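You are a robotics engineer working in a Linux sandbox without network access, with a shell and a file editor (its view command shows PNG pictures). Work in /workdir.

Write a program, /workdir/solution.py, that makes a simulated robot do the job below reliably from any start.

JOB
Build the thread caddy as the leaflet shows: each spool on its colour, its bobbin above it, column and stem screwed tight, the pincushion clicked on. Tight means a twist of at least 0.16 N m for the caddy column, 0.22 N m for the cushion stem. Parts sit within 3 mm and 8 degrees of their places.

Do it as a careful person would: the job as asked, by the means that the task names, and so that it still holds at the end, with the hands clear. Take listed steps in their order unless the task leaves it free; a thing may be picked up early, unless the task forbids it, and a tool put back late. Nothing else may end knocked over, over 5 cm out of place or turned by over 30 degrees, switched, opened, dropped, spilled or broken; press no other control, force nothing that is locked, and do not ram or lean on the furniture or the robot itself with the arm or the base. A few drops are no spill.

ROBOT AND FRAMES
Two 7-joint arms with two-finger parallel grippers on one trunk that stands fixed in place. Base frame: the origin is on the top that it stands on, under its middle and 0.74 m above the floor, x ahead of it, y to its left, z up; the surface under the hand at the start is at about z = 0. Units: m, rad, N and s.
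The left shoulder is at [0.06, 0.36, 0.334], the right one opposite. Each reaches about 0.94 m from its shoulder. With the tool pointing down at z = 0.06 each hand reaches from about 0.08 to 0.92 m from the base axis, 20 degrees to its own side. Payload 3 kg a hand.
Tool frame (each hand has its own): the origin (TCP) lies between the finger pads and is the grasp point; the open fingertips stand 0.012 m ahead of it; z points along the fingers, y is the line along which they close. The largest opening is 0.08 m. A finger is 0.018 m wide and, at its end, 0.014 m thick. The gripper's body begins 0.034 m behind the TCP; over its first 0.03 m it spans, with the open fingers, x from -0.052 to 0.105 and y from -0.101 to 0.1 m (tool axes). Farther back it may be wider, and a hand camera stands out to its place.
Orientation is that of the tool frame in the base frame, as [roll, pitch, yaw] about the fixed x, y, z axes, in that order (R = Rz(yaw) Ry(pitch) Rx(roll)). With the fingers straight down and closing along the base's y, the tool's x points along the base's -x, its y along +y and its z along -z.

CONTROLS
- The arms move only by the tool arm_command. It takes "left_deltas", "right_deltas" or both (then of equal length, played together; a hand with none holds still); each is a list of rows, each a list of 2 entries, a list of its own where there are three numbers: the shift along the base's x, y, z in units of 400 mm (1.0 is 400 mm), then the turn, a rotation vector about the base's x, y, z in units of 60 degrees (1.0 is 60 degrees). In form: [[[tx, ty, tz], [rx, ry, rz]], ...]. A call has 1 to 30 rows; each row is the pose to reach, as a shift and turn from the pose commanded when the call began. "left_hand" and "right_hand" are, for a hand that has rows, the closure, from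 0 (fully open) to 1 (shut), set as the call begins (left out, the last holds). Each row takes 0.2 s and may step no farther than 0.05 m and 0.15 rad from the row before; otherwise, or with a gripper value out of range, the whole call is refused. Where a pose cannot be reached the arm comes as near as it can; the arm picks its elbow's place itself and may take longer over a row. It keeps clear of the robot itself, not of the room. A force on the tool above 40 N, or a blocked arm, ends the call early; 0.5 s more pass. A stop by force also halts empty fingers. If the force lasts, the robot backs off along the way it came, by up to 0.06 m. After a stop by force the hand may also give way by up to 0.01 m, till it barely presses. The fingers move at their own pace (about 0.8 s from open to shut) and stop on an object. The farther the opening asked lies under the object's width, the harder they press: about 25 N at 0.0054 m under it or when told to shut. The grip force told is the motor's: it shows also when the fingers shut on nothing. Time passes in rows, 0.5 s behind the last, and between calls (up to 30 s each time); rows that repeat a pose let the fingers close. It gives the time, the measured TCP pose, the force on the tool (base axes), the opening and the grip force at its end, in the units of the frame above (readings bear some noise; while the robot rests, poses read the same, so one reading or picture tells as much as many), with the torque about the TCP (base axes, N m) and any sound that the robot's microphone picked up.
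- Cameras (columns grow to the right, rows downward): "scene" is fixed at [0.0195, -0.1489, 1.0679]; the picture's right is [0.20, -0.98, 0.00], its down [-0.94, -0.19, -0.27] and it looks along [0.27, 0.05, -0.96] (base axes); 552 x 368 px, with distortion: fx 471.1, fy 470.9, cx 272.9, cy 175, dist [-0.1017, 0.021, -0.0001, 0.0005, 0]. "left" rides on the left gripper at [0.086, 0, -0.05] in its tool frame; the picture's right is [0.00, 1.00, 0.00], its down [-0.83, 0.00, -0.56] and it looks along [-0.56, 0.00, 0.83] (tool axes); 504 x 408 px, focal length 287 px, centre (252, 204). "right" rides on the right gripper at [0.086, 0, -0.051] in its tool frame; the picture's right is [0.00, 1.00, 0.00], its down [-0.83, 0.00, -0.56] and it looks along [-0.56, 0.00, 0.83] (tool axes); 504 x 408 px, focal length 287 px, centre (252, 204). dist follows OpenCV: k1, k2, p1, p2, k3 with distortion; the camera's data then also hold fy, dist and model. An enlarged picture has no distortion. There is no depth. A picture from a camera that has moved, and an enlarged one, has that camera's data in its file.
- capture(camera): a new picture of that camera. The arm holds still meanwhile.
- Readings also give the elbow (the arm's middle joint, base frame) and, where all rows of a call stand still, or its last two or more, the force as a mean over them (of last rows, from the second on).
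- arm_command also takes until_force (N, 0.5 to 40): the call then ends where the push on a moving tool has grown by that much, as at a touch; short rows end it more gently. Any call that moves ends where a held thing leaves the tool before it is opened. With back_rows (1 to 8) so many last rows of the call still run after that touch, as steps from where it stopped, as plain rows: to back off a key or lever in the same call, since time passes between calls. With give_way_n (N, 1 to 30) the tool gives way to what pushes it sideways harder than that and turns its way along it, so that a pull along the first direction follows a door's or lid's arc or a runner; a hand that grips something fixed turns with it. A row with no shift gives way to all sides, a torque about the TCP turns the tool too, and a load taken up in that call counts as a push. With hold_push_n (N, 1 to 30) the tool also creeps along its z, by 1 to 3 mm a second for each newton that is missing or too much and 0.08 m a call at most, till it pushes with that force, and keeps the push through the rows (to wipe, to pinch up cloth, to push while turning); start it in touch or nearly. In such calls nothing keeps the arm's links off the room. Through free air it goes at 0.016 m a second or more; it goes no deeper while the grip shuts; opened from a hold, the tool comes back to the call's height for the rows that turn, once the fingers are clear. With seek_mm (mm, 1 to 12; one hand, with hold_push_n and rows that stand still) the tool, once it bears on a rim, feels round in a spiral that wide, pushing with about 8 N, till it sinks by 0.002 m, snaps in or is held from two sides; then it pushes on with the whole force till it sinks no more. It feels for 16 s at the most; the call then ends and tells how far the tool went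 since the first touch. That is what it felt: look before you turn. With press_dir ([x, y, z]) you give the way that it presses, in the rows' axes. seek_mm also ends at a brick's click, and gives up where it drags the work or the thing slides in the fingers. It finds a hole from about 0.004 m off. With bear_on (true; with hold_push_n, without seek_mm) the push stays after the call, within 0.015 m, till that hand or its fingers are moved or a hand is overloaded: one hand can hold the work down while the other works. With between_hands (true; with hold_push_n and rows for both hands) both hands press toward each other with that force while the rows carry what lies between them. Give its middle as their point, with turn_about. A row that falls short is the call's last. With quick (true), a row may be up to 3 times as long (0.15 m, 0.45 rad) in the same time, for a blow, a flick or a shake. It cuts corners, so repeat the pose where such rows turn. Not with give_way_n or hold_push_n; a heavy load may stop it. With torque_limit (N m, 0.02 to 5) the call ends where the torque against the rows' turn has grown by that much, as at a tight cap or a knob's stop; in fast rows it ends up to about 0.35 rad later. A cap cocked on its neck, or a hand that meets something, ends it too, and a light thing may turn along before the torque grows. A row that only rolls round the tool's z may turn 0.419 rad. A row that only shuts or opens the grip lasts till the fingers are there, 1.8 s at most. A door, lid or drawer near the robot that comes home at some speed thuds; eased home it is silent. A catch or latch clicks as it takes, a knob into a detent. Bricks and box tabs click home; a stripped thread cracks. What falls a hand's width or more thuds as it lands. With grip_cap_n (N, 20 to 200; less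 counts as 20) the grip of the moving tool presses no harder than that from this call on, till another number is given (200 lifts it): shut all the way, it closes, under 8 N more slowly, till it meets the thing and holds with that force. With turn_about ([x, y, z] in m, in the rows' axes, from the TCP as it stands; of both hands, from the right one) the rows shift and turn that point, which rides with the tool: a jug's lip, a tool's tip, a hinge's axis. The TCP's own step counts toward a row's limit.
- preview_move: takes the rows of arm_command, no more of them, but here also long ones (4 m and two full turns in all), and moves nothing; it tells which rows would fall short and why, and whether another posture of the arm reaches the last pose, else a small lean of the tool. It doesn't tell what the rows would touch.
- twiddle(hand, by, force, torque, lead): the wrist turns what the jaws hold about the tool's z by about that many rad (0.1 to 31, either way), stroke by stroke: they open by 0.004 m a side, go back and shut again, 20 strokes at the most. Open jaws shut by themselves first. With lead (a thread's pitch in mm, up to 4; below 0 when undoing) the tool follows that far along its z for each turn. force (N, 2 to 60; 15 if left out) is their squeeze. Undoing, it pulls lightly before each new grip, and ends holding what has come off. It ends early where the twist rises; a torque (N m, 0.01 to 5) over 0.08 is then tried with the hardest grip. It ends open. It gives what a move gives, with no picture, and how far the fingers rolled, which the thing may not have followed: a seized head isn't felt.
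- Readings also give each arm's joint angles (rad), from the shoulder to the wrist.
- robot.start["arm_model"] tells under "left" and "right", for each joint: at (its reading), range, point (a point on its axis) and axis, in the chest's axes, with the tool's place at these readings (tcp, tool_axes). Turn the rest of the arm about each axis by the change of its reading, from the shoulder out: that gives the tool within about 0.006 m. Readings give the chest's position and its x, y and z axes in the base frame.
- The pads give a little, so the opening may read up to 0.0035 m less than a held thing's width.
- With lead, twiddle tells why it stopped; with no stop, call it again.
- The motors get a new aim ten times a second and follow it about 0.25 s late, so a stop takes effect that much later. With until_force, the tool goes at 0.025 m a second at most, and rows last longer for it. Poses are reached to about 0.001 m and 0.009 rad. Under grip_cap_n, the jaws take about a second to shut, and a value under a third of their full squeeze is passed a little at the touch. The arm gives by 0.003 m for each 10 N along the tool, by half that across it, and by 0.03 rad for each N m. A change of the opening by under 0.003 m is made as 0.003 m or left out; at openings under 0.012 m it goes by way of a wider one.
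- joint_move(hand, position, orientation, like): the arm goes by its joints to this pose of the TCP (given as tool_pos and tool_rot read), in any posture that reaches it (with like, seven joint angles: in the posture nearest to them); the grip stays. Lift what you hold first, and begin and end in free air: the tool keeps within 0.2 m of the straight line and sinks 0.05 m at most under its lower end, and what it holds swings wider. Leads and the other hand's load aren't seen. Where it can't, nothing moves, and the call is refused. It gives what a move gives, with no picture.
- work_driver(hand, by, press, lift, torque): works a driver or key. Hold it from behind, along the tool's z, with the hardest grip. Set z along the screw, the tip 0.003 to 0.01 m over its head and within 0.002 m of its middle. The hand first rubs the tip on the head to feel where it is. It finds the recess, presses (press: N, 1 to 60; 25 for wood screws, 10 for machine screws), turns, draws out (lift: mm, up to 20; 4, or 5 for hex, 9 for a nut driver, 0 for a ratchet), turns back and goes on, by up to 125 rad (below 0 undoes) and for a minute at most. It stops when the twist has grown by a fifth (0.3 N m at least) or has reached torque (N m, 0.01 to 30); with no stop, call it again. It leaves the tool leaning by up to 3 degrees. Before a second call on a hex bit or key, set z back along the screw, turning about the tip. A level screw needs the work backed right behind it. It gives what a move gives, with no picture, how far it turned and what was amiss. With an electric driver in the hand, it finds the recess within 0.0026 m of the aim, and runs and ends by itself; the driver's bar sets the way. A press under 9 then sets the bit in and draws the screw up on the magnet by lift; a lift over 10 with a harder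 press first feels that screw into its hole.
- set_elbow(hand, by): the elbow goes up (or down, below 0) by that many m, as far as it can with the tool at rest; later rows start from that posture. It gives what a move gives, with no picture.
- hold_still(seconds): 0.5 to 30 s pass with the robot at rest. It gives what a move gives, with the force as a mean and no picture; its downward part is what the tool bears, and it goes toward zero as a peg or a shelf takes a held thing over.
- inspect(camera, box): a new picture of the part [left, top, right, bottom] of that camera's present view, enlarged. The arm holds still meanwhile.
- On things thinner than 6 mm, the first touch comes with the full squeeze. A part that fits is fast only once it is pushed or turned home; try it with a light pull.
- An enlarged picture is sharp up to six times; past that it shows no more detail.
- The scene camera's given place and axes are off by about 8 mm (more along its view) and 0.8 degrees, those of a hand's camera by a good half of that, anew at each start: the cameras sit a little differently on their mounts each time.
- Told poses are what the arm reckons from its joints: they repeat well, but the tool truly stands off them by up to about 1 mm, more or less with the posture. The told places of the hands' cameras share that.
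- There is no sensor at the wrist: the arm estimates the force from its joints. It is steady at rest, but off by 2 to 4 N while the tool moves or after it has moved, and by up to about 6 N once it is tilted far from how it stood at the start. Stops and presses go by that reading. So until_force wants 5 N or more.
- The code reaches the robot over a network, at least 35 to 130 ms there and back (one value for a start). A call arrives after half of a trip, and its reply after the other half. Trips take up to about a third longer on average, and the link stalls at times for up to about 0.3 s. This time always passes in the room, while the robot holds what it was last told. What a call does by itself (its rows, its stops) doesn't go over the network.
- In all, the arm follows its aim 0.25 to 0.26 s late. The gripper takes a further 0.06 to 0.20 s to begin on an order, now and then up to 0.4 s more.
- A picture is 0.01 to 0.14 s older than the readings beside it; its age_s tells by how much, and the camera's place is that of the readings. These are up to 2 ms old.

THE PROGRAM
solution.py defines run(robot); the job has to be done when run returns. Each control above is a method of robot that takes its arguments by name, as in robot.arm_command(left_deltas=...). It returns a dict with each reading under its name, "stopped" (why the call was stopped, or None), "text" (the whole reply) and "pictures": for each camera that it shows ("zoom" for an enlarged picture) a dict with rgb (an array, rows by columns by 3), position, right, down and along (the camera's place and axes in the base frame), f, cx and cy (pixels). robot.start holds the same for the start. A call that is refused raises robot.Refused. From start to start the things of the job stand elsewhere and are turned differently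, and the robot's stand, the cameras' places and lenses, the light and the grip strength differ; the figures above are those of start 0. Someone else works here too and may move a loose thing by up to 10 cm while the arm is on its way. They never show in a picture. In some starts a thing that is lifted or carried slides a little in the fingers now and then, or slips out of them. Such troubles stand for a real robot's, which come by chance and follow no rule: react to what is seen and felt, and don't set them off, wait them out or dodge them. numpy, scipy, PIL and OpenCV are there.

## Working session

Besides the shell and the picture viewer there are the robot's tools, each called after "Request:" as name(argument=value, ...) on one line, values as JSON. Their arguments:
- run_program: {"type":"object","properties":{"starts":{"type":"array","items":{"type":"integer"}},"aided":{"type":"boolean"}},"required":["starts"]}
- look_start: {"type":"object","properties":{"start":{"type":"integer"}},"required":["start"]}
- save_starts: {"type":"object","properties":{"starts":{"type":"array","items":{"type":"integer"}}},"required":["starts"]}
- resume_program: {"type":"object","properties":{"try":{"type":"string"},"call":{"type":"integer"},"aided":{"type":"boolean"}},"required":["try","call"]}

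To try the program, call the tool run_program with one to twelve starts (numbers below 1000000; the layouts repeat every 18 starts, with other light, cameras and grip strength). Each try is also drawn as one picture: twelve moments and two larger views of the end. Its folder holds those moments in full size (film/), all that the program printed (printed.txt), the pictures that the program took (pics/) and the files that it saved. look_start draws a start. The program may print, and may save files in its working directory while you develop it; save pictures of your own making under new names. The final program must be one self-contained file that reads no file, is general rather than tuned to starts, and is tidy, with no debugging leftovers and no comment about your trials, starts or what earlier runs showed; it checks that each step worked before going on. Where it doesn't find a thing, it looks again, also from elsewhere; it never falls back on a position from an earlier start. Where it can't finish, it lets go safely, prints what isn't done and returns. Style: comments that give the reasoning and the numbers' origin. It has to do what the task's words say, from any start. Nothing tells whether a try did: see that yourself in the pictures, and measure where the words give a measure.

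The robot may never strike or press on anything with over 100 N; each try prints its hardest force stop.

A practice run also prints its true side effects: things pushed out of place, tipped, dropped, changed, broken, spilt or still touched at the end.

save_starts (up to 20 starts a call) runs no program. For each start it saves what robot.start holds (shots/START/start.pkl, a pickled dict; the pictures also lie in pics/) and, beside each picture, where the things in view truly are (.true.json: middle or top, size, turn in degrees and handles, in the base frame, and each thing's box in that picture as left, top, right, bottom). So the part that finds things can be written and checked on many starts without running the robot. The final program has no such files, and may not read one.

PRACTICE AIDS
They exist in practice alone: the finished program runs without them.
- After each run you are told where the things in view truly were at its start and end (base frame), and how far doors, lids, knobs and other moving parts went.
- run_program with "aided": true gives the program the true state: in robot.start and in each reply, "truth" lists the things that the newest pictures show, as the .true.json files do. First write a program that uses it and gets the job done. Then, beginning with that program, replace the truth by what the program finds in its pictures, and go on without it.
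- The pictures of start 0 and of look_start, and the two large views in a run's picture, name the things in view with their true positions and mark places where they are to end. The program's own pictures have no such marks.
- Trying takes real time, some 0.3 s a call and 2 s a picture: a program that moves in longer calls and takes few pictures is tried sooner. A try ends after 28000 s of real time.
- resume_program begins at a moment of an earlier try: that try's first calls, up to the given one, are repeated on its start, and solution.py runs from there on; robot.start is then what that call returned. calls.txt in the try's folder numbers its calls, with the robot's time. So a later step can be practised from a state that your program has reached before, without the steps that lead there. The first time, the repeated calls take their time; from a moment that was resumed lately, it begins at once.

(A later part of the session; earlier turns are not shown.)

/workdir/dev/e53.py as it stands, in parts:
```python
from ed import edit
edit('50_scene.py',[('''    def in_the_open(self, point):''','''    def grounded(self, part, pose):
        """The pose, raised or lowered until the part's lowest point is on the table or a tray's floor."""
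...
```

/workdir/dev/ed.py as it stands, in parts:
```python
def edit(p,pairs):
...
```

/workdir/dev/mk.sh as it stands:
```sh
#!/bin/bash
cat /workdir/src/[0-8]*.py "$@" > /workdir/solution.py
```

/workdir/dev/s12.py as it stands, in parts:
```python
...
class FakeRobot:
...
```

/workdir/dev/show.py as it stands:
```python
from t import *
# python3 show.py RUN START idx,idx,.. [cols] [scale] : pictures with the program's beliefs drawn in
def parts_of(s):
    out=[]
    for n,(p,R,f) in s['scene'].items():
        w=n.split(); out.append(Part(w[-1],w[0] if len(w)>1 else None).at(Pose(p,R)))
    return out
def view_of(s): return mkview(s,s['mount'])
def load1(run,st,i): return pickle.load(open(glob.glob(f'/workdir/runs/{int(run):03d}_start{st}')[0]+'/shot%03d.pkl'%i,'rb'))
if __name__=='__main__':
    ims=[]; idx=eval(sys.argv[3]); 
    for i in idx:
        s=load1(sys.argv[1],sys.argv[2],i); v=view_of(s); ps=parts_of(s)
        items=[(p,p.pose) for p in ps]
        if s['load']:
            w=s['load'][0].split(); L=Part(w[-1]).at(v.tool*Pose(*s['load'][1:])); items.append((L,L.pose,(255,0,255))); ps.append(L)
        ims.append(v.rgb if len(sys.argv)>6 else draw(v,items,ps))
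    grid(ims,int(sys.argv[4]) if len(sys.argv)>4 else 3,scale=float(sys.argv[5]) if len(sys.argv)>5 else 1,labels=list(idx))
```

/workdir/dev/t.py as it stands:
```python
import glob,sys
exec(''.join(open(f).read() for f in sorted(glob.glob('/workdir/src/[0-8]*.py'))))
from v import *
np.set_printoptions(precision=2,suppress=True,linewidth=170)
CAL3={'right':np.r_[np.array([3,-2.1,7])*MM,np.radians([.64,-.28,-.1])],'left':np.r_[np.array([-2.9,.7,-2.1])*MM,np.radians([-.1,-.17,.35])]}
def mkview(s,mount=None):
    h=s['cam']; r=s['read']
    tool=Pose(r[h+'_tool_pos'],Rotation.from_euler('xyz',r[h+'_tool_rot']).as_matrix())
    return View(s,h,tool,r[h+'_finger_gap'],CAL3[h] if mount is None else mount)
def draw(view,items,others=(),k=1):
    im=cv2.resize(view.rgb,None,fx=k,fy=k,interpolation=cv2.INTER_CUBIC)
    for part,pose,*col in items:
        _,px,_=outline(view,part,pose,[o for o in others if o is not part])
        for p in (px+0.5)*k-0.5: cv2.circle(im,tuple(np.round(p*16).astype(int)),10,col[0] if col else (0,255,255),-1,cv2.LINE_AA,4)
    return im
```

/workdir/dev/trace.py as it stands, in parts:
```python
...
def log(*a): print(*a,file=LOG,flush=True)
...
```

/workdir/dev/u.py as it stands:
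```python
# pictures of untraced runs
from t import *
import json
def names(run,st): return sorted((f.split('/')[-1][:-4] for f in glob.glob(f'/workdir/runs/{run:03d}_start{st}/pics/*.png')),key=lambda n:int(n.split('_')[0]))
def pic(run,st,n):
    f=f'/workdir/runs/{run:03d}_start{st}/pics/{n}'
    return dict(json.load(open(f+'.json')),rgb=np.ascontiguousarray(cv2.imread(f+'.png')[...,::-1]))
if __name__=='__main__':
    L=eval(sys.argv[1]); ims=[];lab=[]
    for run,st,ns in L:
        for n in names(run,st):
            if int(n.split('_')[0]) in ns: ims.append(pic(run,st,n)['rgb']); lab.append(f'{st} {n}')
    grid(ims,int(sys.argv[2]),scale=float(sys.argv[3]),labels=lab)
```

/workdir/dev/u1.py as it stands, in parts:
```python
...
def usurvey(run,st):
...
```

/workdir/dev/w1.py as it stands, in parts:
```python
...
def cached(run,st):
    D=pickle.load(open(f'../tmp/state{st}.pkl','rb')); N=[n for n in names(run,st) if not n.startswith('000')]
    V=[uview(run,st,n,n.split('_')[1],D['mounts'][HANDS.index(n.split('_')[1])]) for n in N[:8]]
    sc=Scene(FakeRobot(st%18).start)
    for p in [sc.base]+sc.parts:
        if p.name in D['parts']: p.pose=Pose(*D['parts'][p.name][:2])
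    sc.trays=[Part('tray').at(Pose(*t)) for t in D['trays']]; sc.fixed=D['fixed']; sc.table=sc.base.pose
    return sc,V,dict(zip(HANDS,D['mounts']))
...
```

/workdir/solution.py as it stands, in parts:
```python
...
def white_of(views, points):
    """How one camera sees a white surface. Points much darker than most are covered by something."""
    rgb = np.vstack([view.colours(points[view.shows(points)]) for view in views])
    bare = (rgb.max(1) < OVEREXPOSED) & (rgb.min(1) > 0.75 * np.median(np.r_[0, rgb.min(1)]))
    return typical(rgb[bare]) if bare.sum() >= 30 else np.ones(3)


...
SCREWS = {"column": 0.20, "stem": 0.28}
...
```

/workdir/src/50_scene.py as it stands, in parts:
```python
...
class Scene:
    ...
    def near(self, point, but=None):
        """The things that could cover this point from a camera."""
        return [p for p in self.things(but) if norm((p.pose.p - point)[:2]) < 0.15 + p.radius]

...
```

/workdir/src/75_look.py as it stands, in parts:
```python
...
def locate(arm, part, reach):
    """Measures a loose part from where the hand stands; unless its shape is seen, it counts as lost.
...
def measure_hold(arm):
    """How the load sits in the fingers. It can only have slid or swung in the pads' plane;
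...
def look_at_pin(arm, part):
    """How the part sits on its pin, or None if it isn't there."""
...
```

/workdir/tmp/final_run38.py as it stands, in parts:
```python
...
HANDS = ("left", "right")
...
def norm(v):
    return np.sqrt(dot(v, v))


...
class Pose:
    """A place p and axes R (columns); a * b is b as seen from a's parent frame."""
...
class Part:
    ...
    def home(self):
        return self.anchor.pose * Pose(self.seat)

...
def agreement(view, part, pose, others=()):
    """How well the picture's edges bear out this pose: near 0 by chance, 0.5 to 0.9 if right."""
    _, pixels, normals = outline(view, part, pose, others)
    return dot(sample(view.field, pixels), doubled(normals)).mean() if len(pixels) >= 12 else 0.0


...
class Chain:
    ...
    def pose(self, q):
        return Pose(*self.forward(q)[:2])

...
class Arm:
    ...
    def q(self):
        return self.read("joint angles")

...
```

```bash
cd /workdir/dev; sed -n 1,30p r1.py; cat > x9.py <<'E'
# close looks under harsh exposure
from r1 import *
import re,collections
from u import pic,names
print('ref',[np.median([np.median(pic(41,st,n)['rgb'][...,1]) for n in [n for n in names(41,st) if 'left' in n][1:5]]) for st in (119,123,114)])
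R=collections.defaultdict(list)
for st in map(int,sys.argv[1:]):
    S=[load1(37,st,i) for i in range(8)]; med={h:np.median([np.median(s['rgb'][...,1]) for s in S if s['cam']==h]) for h in HANDS}
    n=None
    for line in open(f'../runs/037_start{st}/log.txt'):
        w=line.split()
        if not w: continue
        if w[0]=='shot': n=int(w[1])
        if w[0]=='====': name=' '.join(w[1:])
        if w[0] in('LOCATE','HOLD','SEAT') and name in('pink bobbin','yellow bobbin','pink spool') and (w[0]!='LOCATE' or name in line):
            s=load1(37,st,n); s['rgb']=np.clip(s['rgb']*(225/med[s['cam']]),0,255).astype(np.uint8); v=mkview(s,s['mount'])
            sc=Scene(FakeRobot(st).start)
            for p in (sc.base,*sc.parts):
                if p.name in s['scene']: x,Rm,p.fitted=s['scene'][p.name]; p.pose=Pose(x,Rm)
            part=next(p for p in sc.parts if p.name==name)
            class A: scene=sc; look=staticmethod(lambda pts:v); check_grip=staticmethod(lambda:0); tool=v.tool; load=part; hold=s['load'] and Pose(*s['load'][1:])
            nums=np.array(re.findall(r'-?\d+\.\d*',line)[1:4],float)
            try:
                if w[0]=='LOCATE': locate(A,part,.004); a=agreement(v,part,part.pose,sc.near(part.pose.p,part)); e=norm(part.pose.p*1e3-nums)
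                elif w[0]=='HOLD':
                    if s['load'][0]!=name: continue
                    measure_hold(A); a=agreement(v,part,A.tool*A.hold); e=norm(A.hold.p*1e3-nums)
                else: q=look_at_pin(A,part); a=agreement(v,part,q,sc.near(q.p,part)) if q else 0; e=norm(q.p-part.home.p)*1e3 if q else 99
            except Setback as x: a,e=0,99
            R[name,w[0]].append(f'{float(w[1]):.2f}>{a:.2f}/{e:.1f}')
for k,x in R.items(): print(k,*x)
E
export OMP_NUM_THREADS=1; (timeout 500 python x9.py 75 77 80 81 > ../tmp/o0 2>&1 &  timeout 500 python x9.py 84 85 86 87 > ../tmp/o1 2>&1; wait); cat ../tmp/o0 ../tmp/o1
```

```text
from s12 import *
from show import load1
def restore(run,st,i):
    s=load1(run,st,i); sc,arms=world(st)
    N={p.name:p for p in (sc.base,*sc.parts)}
    for p in N.values():
        p.pose=None
        if p.name in s['scene']:
            x,R,f=s['scene'][p.name]; p.pose=Pose(x,Rotation.from_matrix(R).as_matrix()); p.fitted=f
    arms[0].readings.update(s['read']); a=arms[HANDS.index(s['cam'])]
    for b in arms: b.aim=b.tool
    if s['load']: a.load=N[s['load'][0]]; a.hold=Pose(*s['load'][1:])
    return sc,arms,a
if __name__=='__main__':
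  for i,spot in ((184,Pose((.4146,.1809,0))),(55,None),(85,None)):
    sc,arms,a=restore(15,22,i)
    sp,way=destination(a,spot,a.load); print(i,desc(way),'q',a.q,'goal',way.above)
    space=Space(a,a.other.q); print(' rooms',space.room(a.q,a.boxes(),sc.safe_level)*1000,space.room(way.above,a.boxes(),sc.safe_level)*1000)
    t=time.time()
    try: r=a.free_route(way.above); print(' route',len(r),np.array(r))
    except Setback as e: print(e)
    print(time.time()-t)
ref [np.float64(207.0), np.float64(208.0), np.float64(202.5)]
('yellow bobbin', 'LOCATE') 0.89>0.88/0.0 0.87>0.88/0.1 0.88>0.88/0.0 0.77>0.78/0.1 0.88>0.87/0.0 0.84>0.83/0.1 0.79>0.77/0.1 0.82>0.81/0.1 0.81>0.80/0.2 0.81>0.80/0.2 0.98>0.97/0.1 0.96>0.96/0.1
('yellow bobbin', 'HOLD') 0.86>0.87/0.0 0.83>0.83/0.0 0.82>0.82/0.0 0.88>0.88/0.0 0.87>0.87/0.0 0.87>0.87/0.0 0.85>0.85/0.0 0.79>0.77/0.1 0.80>0.78/0.1 0.83>0.85/0.0 0.88>0.89/0.1 0.87>0.85/0.3
('yellow bobbin', 'SEAT') 0.85>0.83/1.1 0.72>0.72/0.6 0.79>0.73/0.7 0.93>0.65/4.4
('pink spool', 'LOCATE') 0.83>0.84/0.0 0.81>0.81/0.1 0.74>0.74/0.0 0.81>0.81/0.1 0.77>0.61/0.2 0.79>0.69/0.3 0.72>0.61/0.5 0.75>0.58/0.3
('pink spool', 'HOLD') 0.79>0.79/0.0 0.83>0.82/0.1 0.80>0.80/0.1 0.85>0.85/0.0 0.81>0.81/0.0 0.79>0.79/0.0 0.84>0.81/0.1 0.81>0.81/0.1 0.79>0.79/0.2 0.74>0.52/0.1 0.79>0.80/0.1 0.83>0.82/0.3
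('pink spool', 'SEAT') 0.91>0.91/0.5 0.86>0.87/0.6 0.89>0.90/0.7 0.85>0.86/0.8
('pink bobbin', 'LOCATE') 0.80>0.68/0.2 0.77>0.76/0.0 0.71>0.62/0.3 0.68>0.68/0.0 0.67>0.46/0.4 0.67>0.59/0.6 0.65>0.00/99.0 0.69>0.58/0.9
('pink bobbin', 'HOLD') 0.80>0.81/0.1 0.81>0.81/0.0 0.80>0.80/0.1 0.85>0.85/0.0 0.88>0.88/0.0 0.88>0.88/0.0 0.87>0.87/0.1 0.76>0.77/0.3 0.77>0.76/0.1 0.85>0.82/0.3 0.77>0.61/0.7 0.75>0.56/1.1
('pink bobbin', 'SEAT') 0.86>0.86/1.4 0.72>0.72/0.7 0.74>0.62/1.4 0.74>0.64/2.0
ref [np.float64(207.0), np.float64(208.0), np.float64(202.5)]
('yellow bobbin', 'LOCATE') 0.85>0.85/0.0 0.82>0.82/0.0 0.90>0.90/0.1 0.81>0.82/0.0 0.82>0.81/0.0 0.78>0.78/0.0 0.85>0.84/0.0 0.79>0.80/0.1
('yellow bobbin', 'HOLD') 0.91>0.91/0.0 0.85>0.85/0.0 0.85>0.86/0.0 0.86>0.87/0.0 0.80>0.81/0.3 0.80>0.81/0.0 0.94>0.94/0.1 0.87>0.87/0.1 0.88>0.88/0.0 0.88>0.89/0.0 0.80>0.81/0.0 0.80>0.81/0.0
('yellow bobbin', 'SEAT') 0.77>0.78/0.3 0.75>0.75/0.2 0.78>0.77/0.9 0.76>0.76/0.7
('pink spool', 'LOCATE') 0.82>0.77/0.1 0.80>0.79/0.0 0.76>0.75/0.0 0.81>0.80/0.1 0.80>0.70/0.1 0.84>0.79/0.0 0.78>0.78/0.1 0.77>0.78/0.1
('pink spool', 'HOLD') 0.76>0.76/0.0 0.83>0.83/0.1 0.80>0.79/0.1 0.81>0.81/0.0 0.82>0.83/0.0 0.85>0.85/0.1 0.79>0.70/0.0 0.80>0.80/0.0 0.79>0.80/0.0 0.82>0.82/0.0 0.81>0.82/0.1 0.79>0.80/0.1
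('pink spool', 'SEAT') 0.89>0.89/0.5 0.81>0.82/0.5 0.92>0.92/0.2 0.91>0.91/0.6
('pink bobbin', 'LOCATE') 0.80>0.76/0.1 0.79>0.79/0.0 0.79>0.73/0.2 0.76>0.75/0.1 0.74>0.67/0.2 0.69>0.68/0.1 0.74>0.73/0.2 0.71>0.71/0.1
('pink bobbin', 'HOLD') 0.82>0.82/0.1 0.82>0.82/0.0 0.81>0.81/0.0 0.86>0.87/0.0 0.80>0.81/0.0 0.79>0.79/0.1 0.86>0.86/0.0 0.88>0.86/0.0 0.85>0.82/0.0 0.77>0.77/0.0 0.79>0.70/0.0 0.83>0.79/0.0
('pink bobbin', 'SEAT') 0.83>0.82/1.3 0.81>0.81/1.5 0.76>0.75/0.9 0.72>0.70/1.0
```

```bash
cd /workdir/dev; ./mk.sh; cd ..; awk 'length>120{print FILENAME": "FNR": "length}' solution.py; python -c "import runpy; runpy.run_path('solution.py')"; md5sum solution.py; cp solution.py tmp/final_run44.py; cp -r src tmp/src_run44; diff tmp/final_run38.py solution.py | grep '^>' | cut -c3-
```

```text
b1a85b40f489ed953b9bb7f82660f543  solution.py
OVEREXPOSED = 250  # of 255
TILT_BONUS = 0.08  # a fit that is free to tilt can gain this much agreement by chance


def darkness(view, others):
    """From -1 to 1 for each pixel: whether it lies on a slim dark body that is none of the others. From afar
    the column and the stem are at most 35 px wide, and their wood is 0.5 darker than the table on the log scale."""
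    dark = np.minimum(cv2.morphologyEx(view.log[..., 1], cv2.MORPH_BLACKHAT, np.ones((45, 45))) / 0.25 - 1, 1)
    for other in others:
        cv2.fillConvexPoly(dark, cv2.convexHull(view.project(other.pose(other.skin)).astype(np.int32)), 0)
    return cv2.GaussianBlur(dark, (0, 0), 5)


def dark_rods(views, part, places, others, possible):
    """A column or stem that leans on something has no level outline to search for. These are three rough
    poses for it: lines that rise from one of the places, at any slope, and look dark in all views."""
    def dark(points):
        return sum(sample(image, view.project(points)) * view.shows(points) for view, image in zip(views, images))

    images, rods = [darkness(view, others) for view in views], []
    ends = np.array(list(itertools.islice(filter(possible, places[np.argsort(-dark(places))]), 150)))
    angles = np.radians(np.arange(0, 360, 7.5))
    axes = np.array([spin(Z, yaw) @ spin(Y, np.pi / 2 - slope) for yaw in angles for slope in angles[:9]])
    # Six points lie on its wood, from 6 mm inside its ends, and one more lies past each end.
    before, *wood, after = (dark(ends[:, None] + k / 5 * (part.face - 0.012) * axes[:, :, 2]) for k in range(-1, 7))
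    scores = sum(wood) - before - after
    for i in np.argsort(-scores.max(1)):
        pose = Pose(ends[i], axes[scores[i].argmax()]) * Pose(-0.006 * Z)
        if all(norm(pose(part.face / 2 * Z) - rod(part.face / 2 * Z)) > 0.06 for rod in rods):
            rods.append(pose)
    return rods[:3]


def confirm_rod(views, part, pose, others):
    """Refines such a pose by the part's edges, with either end down; gives its support and the pose.
    It may be 25 degrees off, so it is searched round twice, each time by up to 14 degrees and 12 mm."""
    showing, centre = [v for v in views if v.shows(pose(part.middle)[None])[0]], part.face / 2 * Z
    turns = [turn(by) @ spin(X, end) for by in lattice(0.25, 0.08 * X, 0.08 * Y) for end in (0, np.pi)]
    shifts = lattice(0.0125, 2 * MM * X, 2 * MM * Y)
    for _ in range(2 if showing else 0):
        guesses = [resting(part, pose * Pose(centre, R) * Pose(-centre), 0.003) for R in turns]
        merits = np.array([sum(evidence(view, part, guess, shifts, ()) for view in showing) for guess in guesses])
        i, j = np.unravel_index(merits.argmax(), merits.shape)
        pose = fit(showing, part, guesses[i].shifted(shifts[j]), [3 * MM] * 3 + [0.1] * 3, others, window=3 * MM)
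    return support(showing, part, pose, others) - TILT_BONUS, pose


def typical(rgb):
    """The median of these colours, each scaled so that its brightness drops out; None if there are none."""
    return np.median(rgb / (rgb.max(1, keepdims=True) + 1), 0) if len(rgb) else None


def white_of(views, points):
    """How one camera sees a white surface. Points much darker than most are covered by something."""
    rgb = np.vstack([view.colours(points[view.shows(points)]) for view in views])
    bare = (rgb.max(1) < OVEREXPOSED) & (rgb.min(1) > 0.75 * np.median(np.r_[0, rgb.min(1)]))
    return typical(rgb[bare]) if bare.sum() >= 30 else np.ones(3)


def tint(views, whites, points, normals, others=(), sure=False):
    """The typical colour at points of a surface, against each camera's white, from the views that face them well
    enough. Overexposure turns orange to yellow and pink to lilac, so such pixels are a last resort, and never sure."""
        sound.extend(colours.max(1) < OVEREXPOSED)
    rgb = np.vstack(rgb)
    return typical(rgb[sound]) if sum(sound) >= 8 else None if sure else typical(rgb)
def thread_tint(views, whites, part, others, sure=False):
    return tint(views, whites, part.pose(points), normals @ part.pose.R.T, others, sure)
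    def grounded(self, part, pose):
        """The pose, raised or lowered until the part's lowest point is on the table or a tray's floor."""
        return resting(part, pose, self.floor(min(pose(part.skin), key=lambda point: point[2])))

        """Poses, standing, fallen or leaning, in which these parts of one kind may be; the likeliest first."""
        part, others = wanted[0], self.things()
                 for f in find(views, part, rests, others, len(wanted) + 3, self.in_the_open)]
        if part.kind in SCREWS:
            lower_ends = self.table(lattice(0.7, 4 * MM * X, 4 * MM * Y) + 0.02 * Z)
            found += [confirm_rod(views, part, rod, others)
                      for rod in dark_rods(views, part, lower_ends, others, self.in_the_open)]
        return [self.grounded(part, pose) for score, pose in sorted(found, key=lambda f: -f[0]) if score > 0.2]
            pose = self.grounded(part, pose)
        floors = np.reshape([t.pose(lattice(0.11, 0.01 * X, 0.01 * Y) + TRAY_FLOOR * Z) for t in self.trays], (-1, 3))
        self.whites = {hand: white_of([v for v in views if v.hand == hand], floors) for hand in HANDS}
                      (agreement(view, part, propped, others) - TILT_BONUS, propped), key=lambda option: option[0])
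    """Measures a loose part from where the hand stands; unless its shape is seen, it counts as lost.
    If its colour looks wrong from so near, the loose ones of its kind are compared again."""
    scene, view = arm.scene, arm.look(surroundings(part, part.pose))
    others = scene.near(part.pose.p, part)
    part.pose = pose = measure_level(view, part, part.pose, reach, 0.5 * MM, others)
    if agreement(view, part, pose, others) < SEEN:
    if part.colour and unlike(thread_tint([view], scene.whites, part, others, sure=True), part.colour) > 5 ** 2:
        scene.match_colours([view], [part])
        if part.pose is not pose:
            raise Setback(f"another {part.kind} was taken for the {part.colour} one")
            taken = any(o.kind == kind and o.covers(middle) for o in others)
            if taken or any(part.apart(hunch, pose) < 6 * MM for pose in tried):
```

```bash
cd /workdir/dev; python - <<'E'
from ed import edit
edit('50_scene.py',[("        if part.kind in SCREWS:\n","        if part.kind in SCREWS and views:\n")])
from w1 import *
sc,V,M=cached(41,119); print(white_of(V[:4],np.zeros((0,3)))); sc,V,M=usurvey(41,119); print(sc.whites,[p.name for p in sc.parts if p.pose is None])
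E
./mk.sh; cd ..; md5sum solution.py; cp solution.py tmp/final_run44.py; cp src/* tmp/src_run44/
```

```text
[1. 1. 1.]
{'left': array([1.  , 0.86, 0.76]), 'right': array([1.  , 0.93, 0.85])} []
ddaed9964a9cacfac45c572c525cac58  solution.py
```

Request:
run_program(starts=[119,123,124,125,126,127,128,129,130,131,132,133])

```text
start 119: the program ran to its end; ended at 1554 s after 839 calls; force stops 0; side effects: none; picture: runs/044_start119/film.png
truly, at the start (base frame, m): caddy tier middle [0.391, -0.142, 0.043], turned -84.0 degrees; silk spool middle [0.297, -0.13, 0.029], turned -87.0 degrees; silk bobbin middle [0.198, 0.371, 0.01], turned 51.0 degrees; silk spool middle [0.401, 0.332, 0.029], turned -88.0 degrees; silk bobbin middle [0.234, -0.123, 0.01], turned 133.0 degrees; silk spool middle [0.321, 0.482, 0.029], turned -88.0 degrees; silk bobbin middle [0.096, -0.181, 0.006], turned 52.0 degrees; silk spool middle [0.326, 0.326, 0.029], turned -88.0 degrees; silk bobbin middle [0.21, -0.028, 0.01], turned 155.0 degrees; silk spool middle [0.348, -0.024, 0.029], turned -84.0 degrees; silk bobbin middle [0.247, 0.495, 0.01], turned 47.0 degrees; silk spool middle [0.323, 0.404, 0.029], turned -88.0 degrees; silk bobbin middle [0.3, -0.057, 0.01], turned 145.0 degrees; silk spool middle [0.27, 0.453, 0.029], turned -88.0 degrees; silk bobbin middle [0.226, 0.321, 0.01], turned -88.0 degrees; silk spool middle [0.273, 0.358, 0.029], turned -88.0 degrees
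truly, at the end (base frame, m): caddy tier middle [0.271, 0.142, 0.149], turned -90.0 degrees; silk spool middle [0.219, 0.142, 0.047], turned 107.0 degrees; silk bobbin middle [0.219, 0.142, 0.078], turned -118.0 degrees; silk spool middle [0.256, 0.092, 0.047], turned 163.0 degrees; silk bobbin middle [0.257, 0.091, 0.078], turned -125.0 degrees; silk spool middle [0.316, 0.113, 0.047], turned -156.0 degrees; silk spool middle [0.314, 0.175, 0.047], turned -65.0 degrees; silk bobbin middle [0.314, 0.175, 0.078], turned 17.0 degrees; silk spool middle [0.254, 0.192, 0.047], turned -167.0 degrees; silk bobbin middle [0.255, 0.193, 0.078], turned -140.0 degrees; silk spool middle [0.226, 0.142, 0.145], turned -108.0 degrees; silk bobbin middle [0.226, 0.142, 0.176], turned -116.0 degrees; silk spool middle [0.294, 0.103, 0.145], turned -167.0 degrees; silk bobbin middle [0.294, 0.104, 0.176], turned -157.0 degrees; silk spool middle [0.294, 0.182, 0.145], turned 114.0 degrees; silk bobbin middle [0.294, 0.181, 0.176], turned 59.0 degrees
green spool: the green spool is not where it was
The caddy is built.

start 123: the program ran to its end; ended at 1451 s after 793 calls; force stops 0; side effects: none; picture: runs/044_start123/film.png
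truly, at the start (base frame, m): caddy tier middle [0.414, -0.145, 0.043], turned -89.0 degrees; silk spool middle [0.309, -0.036, 0.029], turned 165.0 degrees; silk bobbin middle [0.294, 0.397, 0.01], turned -62.0 degrees; silk spool middle [0.485, 0.306, 0.029], turned -100.0 degrees; silk bobbin middle [0.286, -0.088, 0.01], turned 45.0 degrees; silk spool middle [0.439, 0.47, 0.029], turned -100.0 degrees; silk bobbin middle [0.131, -0.16, 0.006], turned 141.0 degrees; silk spool middle [0.411, 0.317, 0.029], turned -100.0 degrees; silk bobbin middle [0.267, -0.026, 0.01], turned -89.0 degrees; silk spool middle [0.382, -0.024, 0.029], turned -89.0 degrees; silk bobbin middle [0.34, 0.479, 0.01], turned 87.0 degrees; silk spool middle [0.425, 0.393, 0.029], turned -100.0 degrees; silk bobbin middle [0.25, -0.134, 0.01], turned 165.0 degrees; silk spool middle [0.368, 0.42, 0.029], turned 170.0 degrees; silk bobbin middle [0.363, 0.311, 0.01], turned -33.0 degrees; silk spool middle [0.365, 0.359, 0.029], turned -100.0 degrees
truly, at the end (base frame, m): caddy tier middle [0.329, 0.144, 0.149], turned -98.0 degrees; silk spool middle [0.276, 0.15, 0.047], turned 46.0 degrees; silk bobbin middle [0.276, 0.15, 0.078], turned -110.0 degrees; silk spool middle [0.307, 0.095, 0.047], turned -131.0 degrees; silk spool middle [0.367, 0.106, 0.047], turned -37.0 degrees; silk spool middle [0.375, 0.169, 0.047], turned 132.0 degrees; silk bobbin middle [0.376, 0.169, 0.078], turned -36.0 degrees; silk spool middle [0.319, 0.194, 0.047], turned -166.0 degrees; silk bobbin middle [0.319, 0.195, 0.078], turned 92.0 degrees; silk spool middle [0.284, 0.149, 0.145], turned -127.0 degrees; silk bobbin middle [0.285, 0.15, 0.176], turned 157.0 degrees; silk spool middle [0.346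, 0.101, 0.145], turned 93.0 degrees; silk bobbin middle [0.347, 0.102, 0.176], turned -170.0 degrees; silk spool middle [0.356, 0.179, 0.145], turned 82.0 degrees; silk bobbin middle [0.357, 0.179, 0.176], turned -38.0 degrees; caddy column middle [0.329, 0.143, 0.083], turned 67.0 degrees
orange spool: the orange spool is not where it was
The caddy is built.

start 124: the program ran to its end; ended at 1522 s after 859 calls; force stops 0; side effects: none; picture: runs/044_start124/film.png
truly, at the start (base frame, m): caddy tier middle [0.403, -0.107, 0.043], turned -93.0 degrees; silk spool middle [0.33, 0.013, 0.029], turned 177.0 degrees; silk bobbin middle [0.271, 0.429, 0.01], turned -97.0 degrees; silk spool middle [0.461, 0.376, 0.029], turned -93.0 degrees; silk bobbin middle [0.269, 0.021, 0.01], turned -51.0 degrees; silk spool middle [0.394, 0.532, 0.029], turned -93.0 degrees; silk bobbin middle [0.074, -0.158, 0.006], turned -147.0 degrees; silk spool middle [0.386, 0.376, 0.029], turned -93.0 degrees; silk bobbin middle [0.307, -0.036, 0.01], turned 114.0 degrees; silk spool middle [0.379, 0.016, 0.029], turned -93.0 degrees; silk bobbin middle [0.27, 0.536, 0.01], turned 107.0 degrees; silk spool middle [0.39, 0.454, 0.029], turned -93.0 degrees; silk bobbin middle [0.302, -0.093, 0.01], turned 50.0 degrees; silk spool middle [0.341, 0.46, 0.029], turned 14.0 degrees; silk bobbin middle [0.27, 0.391, 0.01], turned 36.0 degrees; silk spool middle [0.339, 0.389, 0.029], turned -94.0 degrees
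truly, at the end (base frame, m): caddy tier middle [0.317, 0.197, 0.149], turned -91.0 degrees; silk spool middle [0.265, 0.2, 0.047], turned -167.0 degrees; silk bobbin middle [0.265, 0.2, 0.078], turned 87.0 degrees; silk spool middle [0.299, 0.148, 0.047], turned -64.0 degrees; silk bobbin middle [0.299, 0.148, 0.078], turned 35.0 degrees; silk spool middle [0.359, 0.164, 0.047], turned 166.0 degrees; silk spool middle [0.362, 0.226, 0.047], turned -64.0 degrees; silk spool middle [0.304, 0.248, 0.047], turned -173.0 degrees; silk spool middle [0.273, 0.198, 0.145], turned -40.0 degrees; silk bobbin middle [0.273, 0.198, 0.176], turned 175.0 degrees; silk spool middle [0.339, 0.157, 0.145], turned -56.0 degrees; silk bobbin middle [0.339, 0.158, 0.176], turned 2.0 degrees; silk spool middle [0.341, 0.236, 0.145], turned -19.0 degrees; silk bobbin middle [0.341, 0.235, 0.176], turned -34.0 degrees; caddy column middle [0.318, 0.197, 0.083], turned 38.0 degrees; cushion stem middle [0.318, 0.197, 0.179], turned -150.0 degrees
teal bobbin: the teal bobbin is not where it was
The caddy is built.

start 125: the program ran to its end; ended at 2602 s after 1421 calls; force stops 0; side effects: none; picture: runs/044_start125/film.png
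truly, at the start (base frame, m): caddy tier middle [0.447, -0.271, 0.043], turned -83.0 degrees; silk spool middle [0.344, -0.163, 0.029], turned -83.0 degrees; silk bobbin middle [0.267, 0.255, 0.01], turned 99.0 degrees; silk spool middle [0.426, 0.214, 0.029], turned -85.0 degrees; silk bobbin middle [0.296, -0.224, 0.01], turned -83.0 degrees; silk spool middle [0.339, 0.36, 0.029], turned -85.0 degrees; silk bobbin middle [0.294, -0.403, 0.006], turned -127.0 degrees; silk spool middle [0.351, 0.205, 0.029], turned -85.0 degrees; silk bobbin middle [0.342, -0.223, 0.01], turned -37.0 degrees; silk spool middle [0.403, -0.154, 0.029], turned -83.0 degrees; silk bobbin middle [0.239, 0.356, 0.01], turned -85.0 degrees; silk spool middle [0.345, 0.282, 0.029], turned -85.0 degrees; silk bobbin middle [0.302, -0.279, 0.01], turned -83.0 degrees; silk spool middle [0.294, 0.306, 0.029], turned 57.0 degrees; silk bobbin middle [0.242, 0.185, 0.01], turned 6.0 degrees; silk spool middle [0.305, 0.195, 0.029], turned 121.0 degrees
truly, at the end (base frame, m): caddy tier middle [0.312, 0.014, 0.149], turned -89.0 degrees; silk spool middle [0.258, 0.014, 0.047], turned 102.0 degrees; silk bobbin middle [0.259, 0.015, 0.078], turned 175.0 degrees; silk spool middle [0.295, -0.035, 0.047], turned 142.0 degrees; silk bobbin middle [0.295, -0.036, 0.078], turned -81.0 degrees; silk spool middle [0.354, -0.017, 0.047], turned -146.0 degrees; silk spool middle [0.354, 0.045, 0.047], turned 18.0 degrees; silk spool middle [0.295, 0.065, 0.047], turned -157.0 degrees; silk bobbin middle [0.295, 0.065, 0.078], turned -128.0 degrees; silk spool middle [0.267, 0.014, 0.145], turned 39.0 degrees; silk bobbin middle [0.267, 0.013, 0.176], turned -96.0 degrees; silk spool middle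 [0.335, -0.025, 0.145], turned -165.0 degrees; silk bobbin middle [0.335, -0.025, 0.176], turned -143.0 degrees; silk spool middle [0.334, 0.053, 0.145], turned 123.0 degrees; silk bobbin middle [0.334, 0.053, 0.176], turned 1.0 degrees; caddy column middle [0.311, 0.014, 0.083], turned 81.0 degrees
green spool: the right arm was stopped: stopped in row 5 (right hand): the held thing left the tool; the commanded pose is now the measured one
green spool: the green spool is not where it was
green spool: the green spool is not to be found
green spool: the green spool is not to be found
green spool: the green spool is not to be found
yellow spool: the yellow spool is not where it was
The caddy is built.

start 126: the program ran to its end; ended at 1450 s after 772 calls; force stops 0; side effects: none; picture: runs/044_start126/film.png
truly, at the start (base frame, m): caddy tier middle [0.383, -0.416, 0.043], turned -85.0 degrees; silk spool middle [0.283, -0.304, 0.029], turned -85.0 degrees; silk spool middle [0.369, 0.035, 0.029], turned -91.0 degrees; silk bobbin middle [0.281, -0.356, 0.01], turned 88.0 degrees; silk spool middle [0.296, 0.189, 0.029], turned -91.0 degrees; silk bobbin middle [0.101, -0.47, 0.006], turned -116.0 degrees; silk spool middle [0.294, 0.033, 0.029], turned -91.0 degrees; silk bobbin middle [0.234, -0.372, 0.01], turned 5.0 degrees; silk spool middle [0.343, -0.297, 0.029], turned -85.0 degrees; silk spool middle [0.295, 0.111, 0.029], turned -91.0 degrees; silk bobbin middle [0.292, -0.413, 0.01], turned 23.0 degrees; silk spool middle [0.25, 0.184, 0.029], turned -117.0 degrees; silk spool middle [0.247, 0.085, 0.029], turned -75.0 degrees; caddy column middle [0.374, 0.19, 0.065], turned -91.0 degrees; cushion stem middle [0.408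, -0.293, 0.047], turned -85.0 degrees; pincushion middle [0.373, 0.12, 0.021], turned -91.0 degrees
truly, at the end (base frame, m): caddy tier middle [0.257, -0.125, 0.149], turned -83.0 degrees; silk spool middle [0.205, -0.13, 0.047], turned 49.0 degrees; silk bobbin middle [0.205, -0.13, 0.078], turned 80.0 degrees; silk spool middle [0.246, -0.177, 0.047], turned 144.0 degrees; silk bobbin middle [0.246, -0.177, 0.078], turned -16.0 degrees; silk spool middle [0.303, -0.154, 0.047], turned -135.0 degrees; silk bobbin middle [0.303, -0.153, 0.078], turned -33.0 degrees; silk spool middle [0.299, -0.091, 0.047], turned 151.0 degrees; silk spool middle [0.237, -0.076, 0.047], turned -110.0 degrees; silk spool middle [0.213, -0.13, 0.145], turned 115.0 degrees; silk bobbin middle [0.213, -0.131, 0.176], turned -74.0 degrees; silk spool middle [0.284, -0.161, 0.145], turned -148.0 degrees; silk bobbin middle [0.284, -0.161, 0.176], turned -104.0 degrees; silk spool middle [0.276, -0.084, 0.145], turned -52.0 degrees; silk bobbin middle [0.275, -0.085, 0.176], turned -25.0 degrees; caddy column middle [0.258, -0.126, 0.083], turned 67.0 degrees
red bobbin: the red bobbin does not sit on its place
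The caddy is built.

start 127: the program ran to its end; ended at 1413 s after 745 calls; force stops 0; side effects: none; picture: runs/044_start127/film.png
truly, at the start (base frame, m): caddy tier middle [0.386, -0.202, 0.043], turned -94.0 degrees; silk spool middle [0.305, -0.076, 0.029], turned -94.0 degrees; silk bobbin middle [0.341, 0.274, 0.01], turned -30.0 degrees; silk spool middle [0.457, 0.278, 0.029], turned -94.0 degrees; silk bobbin middle [0.26, -0.099, 0.01], turned 75.0 degrees; silk spool middle [0.394, 0.437, 0.029], turned -94.0 degrees; silk spool middle [0.382, 0.281, 0.029], turned -94.0 degrees; silk bobbin middle [0.296, -0.155, 0.01], turned -38.0 degrees; silk spool middle [0.365, -0.079, 0.029], turned -94.0 degrees; silk bobbin middle [0.295, 0.448, 0.01], turned -94.0 degrees; silk spool middle [0.388, 0.359, 0.029], turned -94.0 degrees; silk bobbin middle [0.236, -0.16, 0.01], turned 12.0 degrees; silk spool middle [0.34, 0.413, 0.029], turned -94.0 degrees; silk bobbin middle [0.261, 0.355, 0.01], turned 132.0 degrees; silk spool middle [0.333, 0.318, 0.029], turned -94.0 degrees; silk bobbin middle [0.286, 0.395, 0.01], turned -94.0 degrees
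truly, at the end (base frame, m): caddy tier middle [0.309, 0.105, 0.149], turned -97.0 degrees; silk spool middle [0.257, 0.108, 0.047], turned 40.0 degrees; silk bobbin middle [0.257, 0.108, 0.078], turned 73.0 degrees; silk spool middle [0.289, 0.055, 0.047], turned 151.0 degrees; silk spool middle [0.349, 0.07, 0.047], turned 151.0 degrees; silk spool middle [0.354, 0.132, 0.047], turned 141.0 degrees; silk bobbin middle [0.354, 0.132, 0.078], turned 17.0 degrees; silk spool middle [0.297, 0.156, 0.047], turned -169.0 degrees; silk bobbin middle [0.297, 0.155, 0.078], turned -118.0 degrees; silk spool middle [0.264, 0.111, 0.145], turned -129.0 degrees; silk bobbin middle [0.265, 0.111, 0.176], turned 20.0 degrees; silk spool middle [0.326, 0.063, 0.145], turned -51.0 degrees; silk bobbin middle [0.326, 0.063, 0.176], turned 36.0 degrees; silk spool middle [0.336, 0.141, 0.145], turned 89.0 degrees; silk bobbin middle [0.336, 0.141, 0.176], turned 114.0 degrees; caddy column middle [0.309, 0.104, 0.083], turned -6.0 degrees
yellow bobbin: the yellow bobbin is not where it was
The caddy is built.

start 128: the program ran to its end; ended at 1465 s after 773 calls; force stops 0; side effects: none; picture: runs/044_start128/film.png
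truly, at the start (base frame, m): caddy tier middle [0.446, -0.255, 0.043], turned -79.0 degrees; silk spool middle [0.346, -0.155, 0.029], turned 44.0 degrees; silk bobbin middle [0.262, 0.251, 0.01], turned -89.0 degrees; silk spool middle [0.438, 0.204, 0.029], turned -89.0 degrees; silk bobbin middle [0.337, -0.225, 0.01], turned 94.0 degrees; silk spool middle [0.36, 0.356, 0.029], turned -89.0 degrees; silk bobbin middle [0.181, -0.345, 0.006], turned 160.0 degrees; silk spool middle [0.363, 0.2, 0.029], turned -89.0 degrees; silk bobbin middle [0.281, -0.162, 0.01], turned -79.0 degrees; silk spool middle [0.394, -0.141, 0.029], turned -79.0 degrees; silk bobbin middle [0.249, 0.361, 0.01], turned -122.0 degrees; silk spool middle [0.362, 0.278, 0.029], turned -89.0 degrees; silk bobbin middle [0.323, -0.272, 0.01], turned -166.0 degrees; silk spool middle [0.309, 0.327, 0.029], turned -89.0 degrees; silk bobbin middle [0.263, 0.212, 0.01], turned 120.0 degrees; silk spool middle [0.31, 0.232, 0.029], turned -89.0 degrees
truly, at the end (base frame, m): caddy tier middle [0.315, 0.022, 0.149], turned -93.0 degrees; silk spool middle [0.262, 0.025, 0.047], turned -136.0 degrees; silk bobbin middle [0.262, 0.025, 0.078], turned -60.0 degrees; silk spool middle [0.295, -0.028, 0.047], turned 159.0 degrees; silk bobbin middle [0.295, -0.027, 0.078], turned -158.0 degrees; silk spool middle [0.355, -0.013, 0.047], turned 29.0 degrees; silk bobbin middle [0.355, -0.012, 0.078], turned 105.0 degrees; silk spool middle [0.359, 0.05, 0.047], turned 140.0 degrees; silk spool middle [0.302, 0.072, 0.047], turned -157.0 degrees; silk bobbin middle [0.301, 0.072, 0.078], turned -55.0 degrees; silk spool middle [0.27, 0.025, 0.145], turned 55.0 degrees; silk bobbin middle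 [0.27, 0.025, 0.176], turned 2.0 degrees; silk spool middle [0.335, -0.018, 0.145], turned 47.0 degrees; silk bobbin middle [0.335, -0.018, 0.176], turned -133.0 degrees; silk spool middle [0.339, 0.059, 0.145], turned 90.0 degrees; silk bobbin middle [0.339, 0.059, 0.176], turned -37.0 degrees
yellow bobbin: the left arm would fall short
yellow bobbin: the left arm would fall short
tier: the tier is not where it was
The caddy is built.

start 129: the program ran to its end; ended at 1250 s after 725 calls; force stops 0; side effects: none; picture: runs/044_start129/film.png
truly, at the start (base frame, m): caddy tier middle [0.361, -0.217, 0.043], turned -97.0 degrees; silk spool middle [0.287, -0.087, 0.029], turned -97.0 degrees; silk bobbin middle [0.33, 0.33, 0.01], turned 86.0 degrees; silk spool middle [0.455, 0.26, 0.029], turned -97.0 degrees; silk bobbin middle [0.256, -0.172, 0.01], turned -179.0 degrees; silk spool middle [0.399, 0.421, 0.029], turned -97.0 degrees; silk bobbin middle [0.157, -0.222, 0.006], turned 26.0 degrees; silk spool middle [0.38, 0.266, 0.029], turned -97.0 degrees; silk bobbin middle [0.246, -0.067, 0.01], turned -75.0 degrees; silk spool middle [0.346, -0.093, 0.029], turned -97.0 degrees; silk bobbin middle [0.3, 0.437, 0.01], turned -97.0 degrees; silk spool middle [0.389, 0.343, 0.029], turned -97.0 degrees; silk bobbin middle [0.208, -0.15, 0.01], turned -86.0 degrees; silk spool middle [0.344, 0.399, 0.029], turned -97.0 degrees; silk bobbin middle [0.288, 0.289, 0.01], turned -83.0 degrees; silk spool middle [0.335, 0.289, 0.029], turned 76.0 degrees
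truly, at the end (base frame, m): caddy tier middle [0.299, 0.092, 0.149], turned -95.0 degrees; silk spool middle [0.246, 0.099, 0.047], turned 38.0 degrees; silk bobbin middle [0.246, 0.099, 0.078], turned 8.0 degrees; silk spool middle [0.276, 0.045, 0.047], turned 164.0 degrees; silk spool middle [0.338, 0.056, 0.047], turned 146.0 degrees; silk spool middle [0.345, 0.118, 0.047], turned 126.0 degrees; silk bobbin middle [0.345, 0.118, 0.078], turned 58.0 degrees; silk spool middle [0.288, 0.145, 0.047], turned -163.0 degrees; silk bobbin middle [0.289, 0.145, 0.078], turned 35.0 degrees; silk spool middle [0.254, 0.096, 0.145], turned -120.0 degrees; silk bobbin middle [0.254, 0.096, 0.176], turned -80.0 degrees; silk spool middle [0.318, 0.051, 0.145], turned -113.0 degrees; silk bobbin middle [0.318, 0.051, 0.176], turned -158.0 degrees; silk spool middle [0.324, 0.129, 0.145], turned 59.0 degrees; silk bobbin middle [0.324, 0.129, 0.176], turned -33.0 degrees; caddy column middle [0.298, 0.092, 0.083], turned 115.0 degrees
The caddy is built.

start 130: the program ran to its end; ended at 1792 s after 988 calls; force stops 0; side effects: none; picture: runs/044_start130/film.png
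truly, at the start (base frame, m): caddy tier middle [0.385, -0.035, 0.043], turned -84.0 degrees; silk spool middle [0.282, 0.074, 0.029], turned -84.0 degrees; silk bobbin middle [0.194, 0.485, 0.01], turned -88.0 degrees; silk spool middle [0.37, 0.441, 0.029], turned -88.0 degrees; silk spool middle [0.291, 0.592, 0.029], turned -88.0 degrees; silk spool middle [0.296, 0.436, 0.029], turned -88.0 degrees; silk bobbin middle [0.24, 0.007, 0.01], turned 5.0 degrees; silk spool middle [0.341, 0.083, 0.029], turned -84.0 degrees; silk bobbin middle [0.191, 0.592, 0.01], turned -88.0 degrees; silk spool middle [0.293, 0.514, 0.029], turned -88.0 degrees; silk bobbin middle [0.239, -0.041, 0.01], turned -84.0 degrees; silk spool middle [0.24, 0.562, 0.029], turned -88.0 degrees; silk bobbin middle [0.242, 0.413, 0.01], turned 52.0 degrees; silk spool middle [0.243, 0.467, 0.029], turned -88.0 degrees; silk bobbin middle [0.187, 0.538, 0.01], turned -88.0 degrees; caddy column middle [0.369, 0.596, 0.065], turned -88.0 degrees
truly, at the end (base frame, m): caddy tier middle [0.253, 0.251, 0.149], turned -86.0 degrees; silk spool middle [0.2, 0.248, 0.047], turned 103.0 degrees; silk bobbin middle [0.2, 0.248, 0.078], turned 135.0 degrees; silk spool middle [0.24, 0.2, 0.047], turned -56.0 degrees; silk spool middle [0.297, 0.222, 0.047], turned -165.0 degrees; silk bobbin middle [0.297, 0.223, 0.078], turned -67.0 degrees; silk spool middle [0.294, 0.285, 0.047], turned -25.0 degrees; silk bobbin middle [0.294, 0.285, 0.078], turned -144.0 degrees; silk spool middle [0.234, 0.301, 0.047], turned -103.0 degrees; silk bobbin middle [0.234, 0.301, 0.078], turned 66.0 degrees; silk spool middle [0.208, 0.248, 0.145], turned -163.0 degrees; silk bobbin middle [0.208, 0.248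, 0.176], turned 82.0 degrees; silk spool middle [0.278, 0.214, 0.145], turned 140.0 degrees; silk bobbin middle [0.278, 0.214, 0.176], turned -74.0 degrees; silk spool middle [0.272, 0.292, 0.145], turned 23.0 degrees; silk bobbin middle [0.273, 0.291, 0.176], turned -68.0 degrees
teal bobbin: the spot for the teal bobbin is not free
teal bobbin: the left arm would fall short
blue spool: the left arm was stopped: stopped (left hand): the held thing left the tool; the commanded pose is now the measured one
The caddy is built.

start 131: the program ran to its end; ended at 1348 s after 779 calls; force stops 0; side effects: none; picture: runs/044_start131/film.png
truly, at the start (base frame, m): caddy tier middle [0.389, -0.234, 0.043], turned -104.0 degrees; silk spool middle [0.297, -0.203, 0.029], turned 137.0 degrees; silk bobbin middle [0.28, 0.316, 0.01], turned -92.0 degrees; silk spool middle [0.453, 0.259, 0.029], turned -92.0 degrees; silk bobbin middle [0.32, -0.09, 0.01], turned -151.0 degrees; silk spool middle [0.384, 0.415, 0.029], turned -92.0 degrees; silk spool middle [0.378, 0.259, 0.029], turned -92.0 degrees; silk bobbin middle [0.279, -0.08, 0.01], turned -104.0 degrees; silk spool middle [0.39, -0.108, 0.029], turned -104.0 degrees; silk bobbin middle [0.259, 0.376, 0.01], turned -5.0 degrees; silk spool middle [0.381, 0.337, 0.029], turned -92.0 degrees; silk bobbin middle [0.282, -0.127, 0.01], turned 51.0 degrees; silk spool middle [0.301, 0.4, 0.029], turned 98.0 degrees; silk bobbin middle [0.278, 0.261, 0.01], turned -92.0 degrees; silk spool middle [0.329, 0.272, 0.029], turned 23.0 degrees; silk bobbin middle [0.32, 0.334, 0.01], turned 8.0 degrees
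truly, at the end (base frame, m): caddy tier middle [0.311, 0.079, 0.149], turned -93.0 degrees; silk spool middle [0.258, 0.081, 0.047], turned -155.0 degrees; silk bobbin middle [0.258, 0.082, 0.078], turned -63.0 degrees; silk spool middle [0.292, 0.03, 0.047], turned 164.0 degrees; silk spool middle [0.352, 0.047, 0.047], turned 2.0 degrees; silk spool middle [0.355, 0.108, 0.047], turned 141.0 degrees; silk bobbin middle [0.355, 0.109, 0.078], turned 24.0 degrees; silk spool middle [0.297, 0.13, 0.047], turned -166.0 degrees; silk bobbin middle [0.297, 0.131, 0.078], turned 40.0 degrees; silk spool middle [0.266, 0.082, 0.145], turned -123.0 degrees; silk bobbin middle [0.266, 0.082, 0.176], turned -169.0 degrees; silk spool middle [0.332, 0.039, 0.145], turned 74.0 degrees; silk bobbin middle [0.332, 0.039, 0.176], turned 65.0 degrees; silk spool middle [0.335, 0.117, 0.145], turned -10.0 degrees; silk bobbin middle [0.335, 0.117, 0.176], turned 13.0 degrees; caddy column middle [0.311, 0.079, 0.083], turned 54.0 degrees
green spool: the right arm was stopped: stopped in row 4 (right hand): the held thing left the tool; the commanded pose is now the measured one
teal bobbin: the right arm would fall short
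The caddy is built.

start 132: the program ran to its end; ended at 1511 s after 805 calls; force stops 0; side effects: none; picture: runs/044_start132/film.png
truly, at the start (base frame, m): caddy tier middle [0.347, -0.17, 0.043], turned -91.0 degrees; silk spool middle [0.242, -0.066, 0.029], turned -180.0 degrees; silk bobbin middle [0.213, 0.345, 0.01], turned 68.0 degrees; silk spool middle [0.388, 0.314, 0.029], turned -91.0 degrees; silk bobbin middle [0.221, -0.112, 0.01], turned 102.0 degrees; silk spool middle [0.314, 0.468, 0.029], turned -91.0 degrees; silk spool middle [0.312, 0.312, 0.029], turned -91.0 degrees; silk bobbin middle [0.224, -0.158, 0.01], turned 129.0 degrees; silk spool middle [0.318, -0.048, 0.029], turned -91.0 degrees; silk bobbin middle [0.214, 0.473, 0.01], turned -91.0 degrees; silk spool middle [0.313, 0.39, 0.029], turned -91.0 degrees; silk bobbin middle [0.176, -0.155, 0.01], turned 11.0 degrees; silk spool middle [0.265, 0.394, 0.029], turned 136.0 degrees; silk bobbin middle [0.233, 0.292, 0.01], turned 115.0 degrees; silk spool middle [0.261, 0.345, 0.029], turned -91.0 degrees; silk bobbin middle [0.213, 0.405, 0.01], turned 37.0 degrees
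truly, at the end (base frame, m): caddy tier middle [0.25, 0.131, 0.149], turned -93.0 degrees; silk bobbin middle [0.198, 0.133, 0.078], turned -47.0 degrees; silk spool middle [0.232, 0.081, 0.047], turned 157.0 degrees; silk spool middle [0.292, 0.099, 0.047], turned 168.0 degrees; silk spool middle [0.295, 0.16, 0.047], turned 137.0 degrees; silk bobbin middle [0.294, 0.16, 0.078], turned 166.0 degrees; silk spool middle [0.235, 0.182, 0.047], turned -162.0 degrees; silk bobbin middle [0.236, 0.182, 0.078], turned -135.0 degrees; silk spool middle [0.205, 0.134, 0.145], turned 103.0 degrees; silk bobbin middle [0.206, 0.134, 0.176], turned -128.0 degrees; silk spool middle [0.271, 0.091, 0.145], turned 85.0 degrees; silk bobbin middle [0.271, 0.091, 0.176], turned -88.0 degrees; silk spool middle [0.275, 0.169, 0.145], turned -4.0 degrees; silk bobbin middle [0.274, 0.169, 0.176], turned 56.0 degrees; caddy column middle [0.25, 0.131, 0.083], turned -174.0 degrees; cushion stem middle [0.25, 0.131, 0.179], turned -136.0 degrees
red bobbin: the right arm would fall short
red bobbin: the right arm would fall short
The caddy is built.

start 133: the program ran to its end; ended at 1751 s after 899 calls; force stops 0; side effects: none; picture: runs/044_start133/film.png
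truly, at the start (base frame, m): caddy tier middle [0.365, -0.035, 0.043], turned -86.0 degrees; silk spool middle [0.268, 0.079, 0.029], turned -86.0 degrees; silk bobbin middle [0.179, 0.487, 0.01], turned -91.0 degrees; silk spool middle [0.352, 0.434, 0.029], turned -91.0 degrees; silk bobbin middle [0.231, 0.021, 0.01], turned -168.0 degrees; silk spool middle [0.281, 0.588, 0.029], turned -91.0 degrees; silk bobbin middle [0.082, -0.096, 0.006], turned -34.0 degrees; silk spool middle [0.277, 0.432, 0.029], turned -91.0 degrees; silk bobbin middle [0.199, 0.081, 0.01], turned -35.0 degrees; silk spool middle [0.328, 0.085, 0.029], turned -86.0 degrees; silk bobbin middle [0.176, 0.587, 0.01], turned -38.0 degrees; silk spool middle [0.279, 0.51, 0.029], turned -91.0 degrees; silk bobbin middle [0.268, -0.021, 0.01], turned 153.0 degrees; silk spool middle [0.228, 0.561, 0.029], turned -91.0 degrees; silk spool middle [0.226, 0.466, 0.029], turned -91.0 degrees; silk bobbin middle [0.184, 0.525, 0.01], turned 50.0 degrees
truly, at the end (base frame, m): caddy tier middle [0.241, 0.255, 0.149], turned -84.0 degrees; silk spool middle [0.188, 0.249, 0.047], turned -68.0 degrees; silk bobbin middle [0.188, 0.25, 0.078], turned -15.0 degrees; silk spool middle [0.229, 0.203, 0.047], turned -73.0 degrees; silk bobbin middle [0.23, 0.203, 0.078], turned 78.0 degrees; silk spool middle [0.287, 0.228, 0.047], turned -166.0 degrees; silk bobbin middle [0.286, 0.228, 0.078], turned 13.0 degrees; silk spool middle [0.281, 0.289, 0.047], turned -39.0 degrees; silk bobbin middle [0.281, 0.29, 0.078], turned 31.0 degrees; silk spool middle [0.219, 0.303, 0.047], turned 91.0 degrees; silk bobbin middle [0.22, 0.303, 0.078], turned 167.0 degrees; silk spool middle [0.196, 0.25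, 0.145], turned -39.0 degrees; silk bobbin middle [0.196, 0.251, 0.176], turned 99.0 degrees; silk spool middle [0.267, 0.219, 0.145], turned -130.0 degrees; silk bobbin middle [0.267, 0.218, 0.176], turned 179.0 degrees; silk spool middle [0.259, 0.296, 0.145], turned 164.0 degrees
red bobbin: the left arm was stopped: stopped in row 4 (left hand): the held thing left the tool; the commanded pose is now the measured one
The caddy is built.
```

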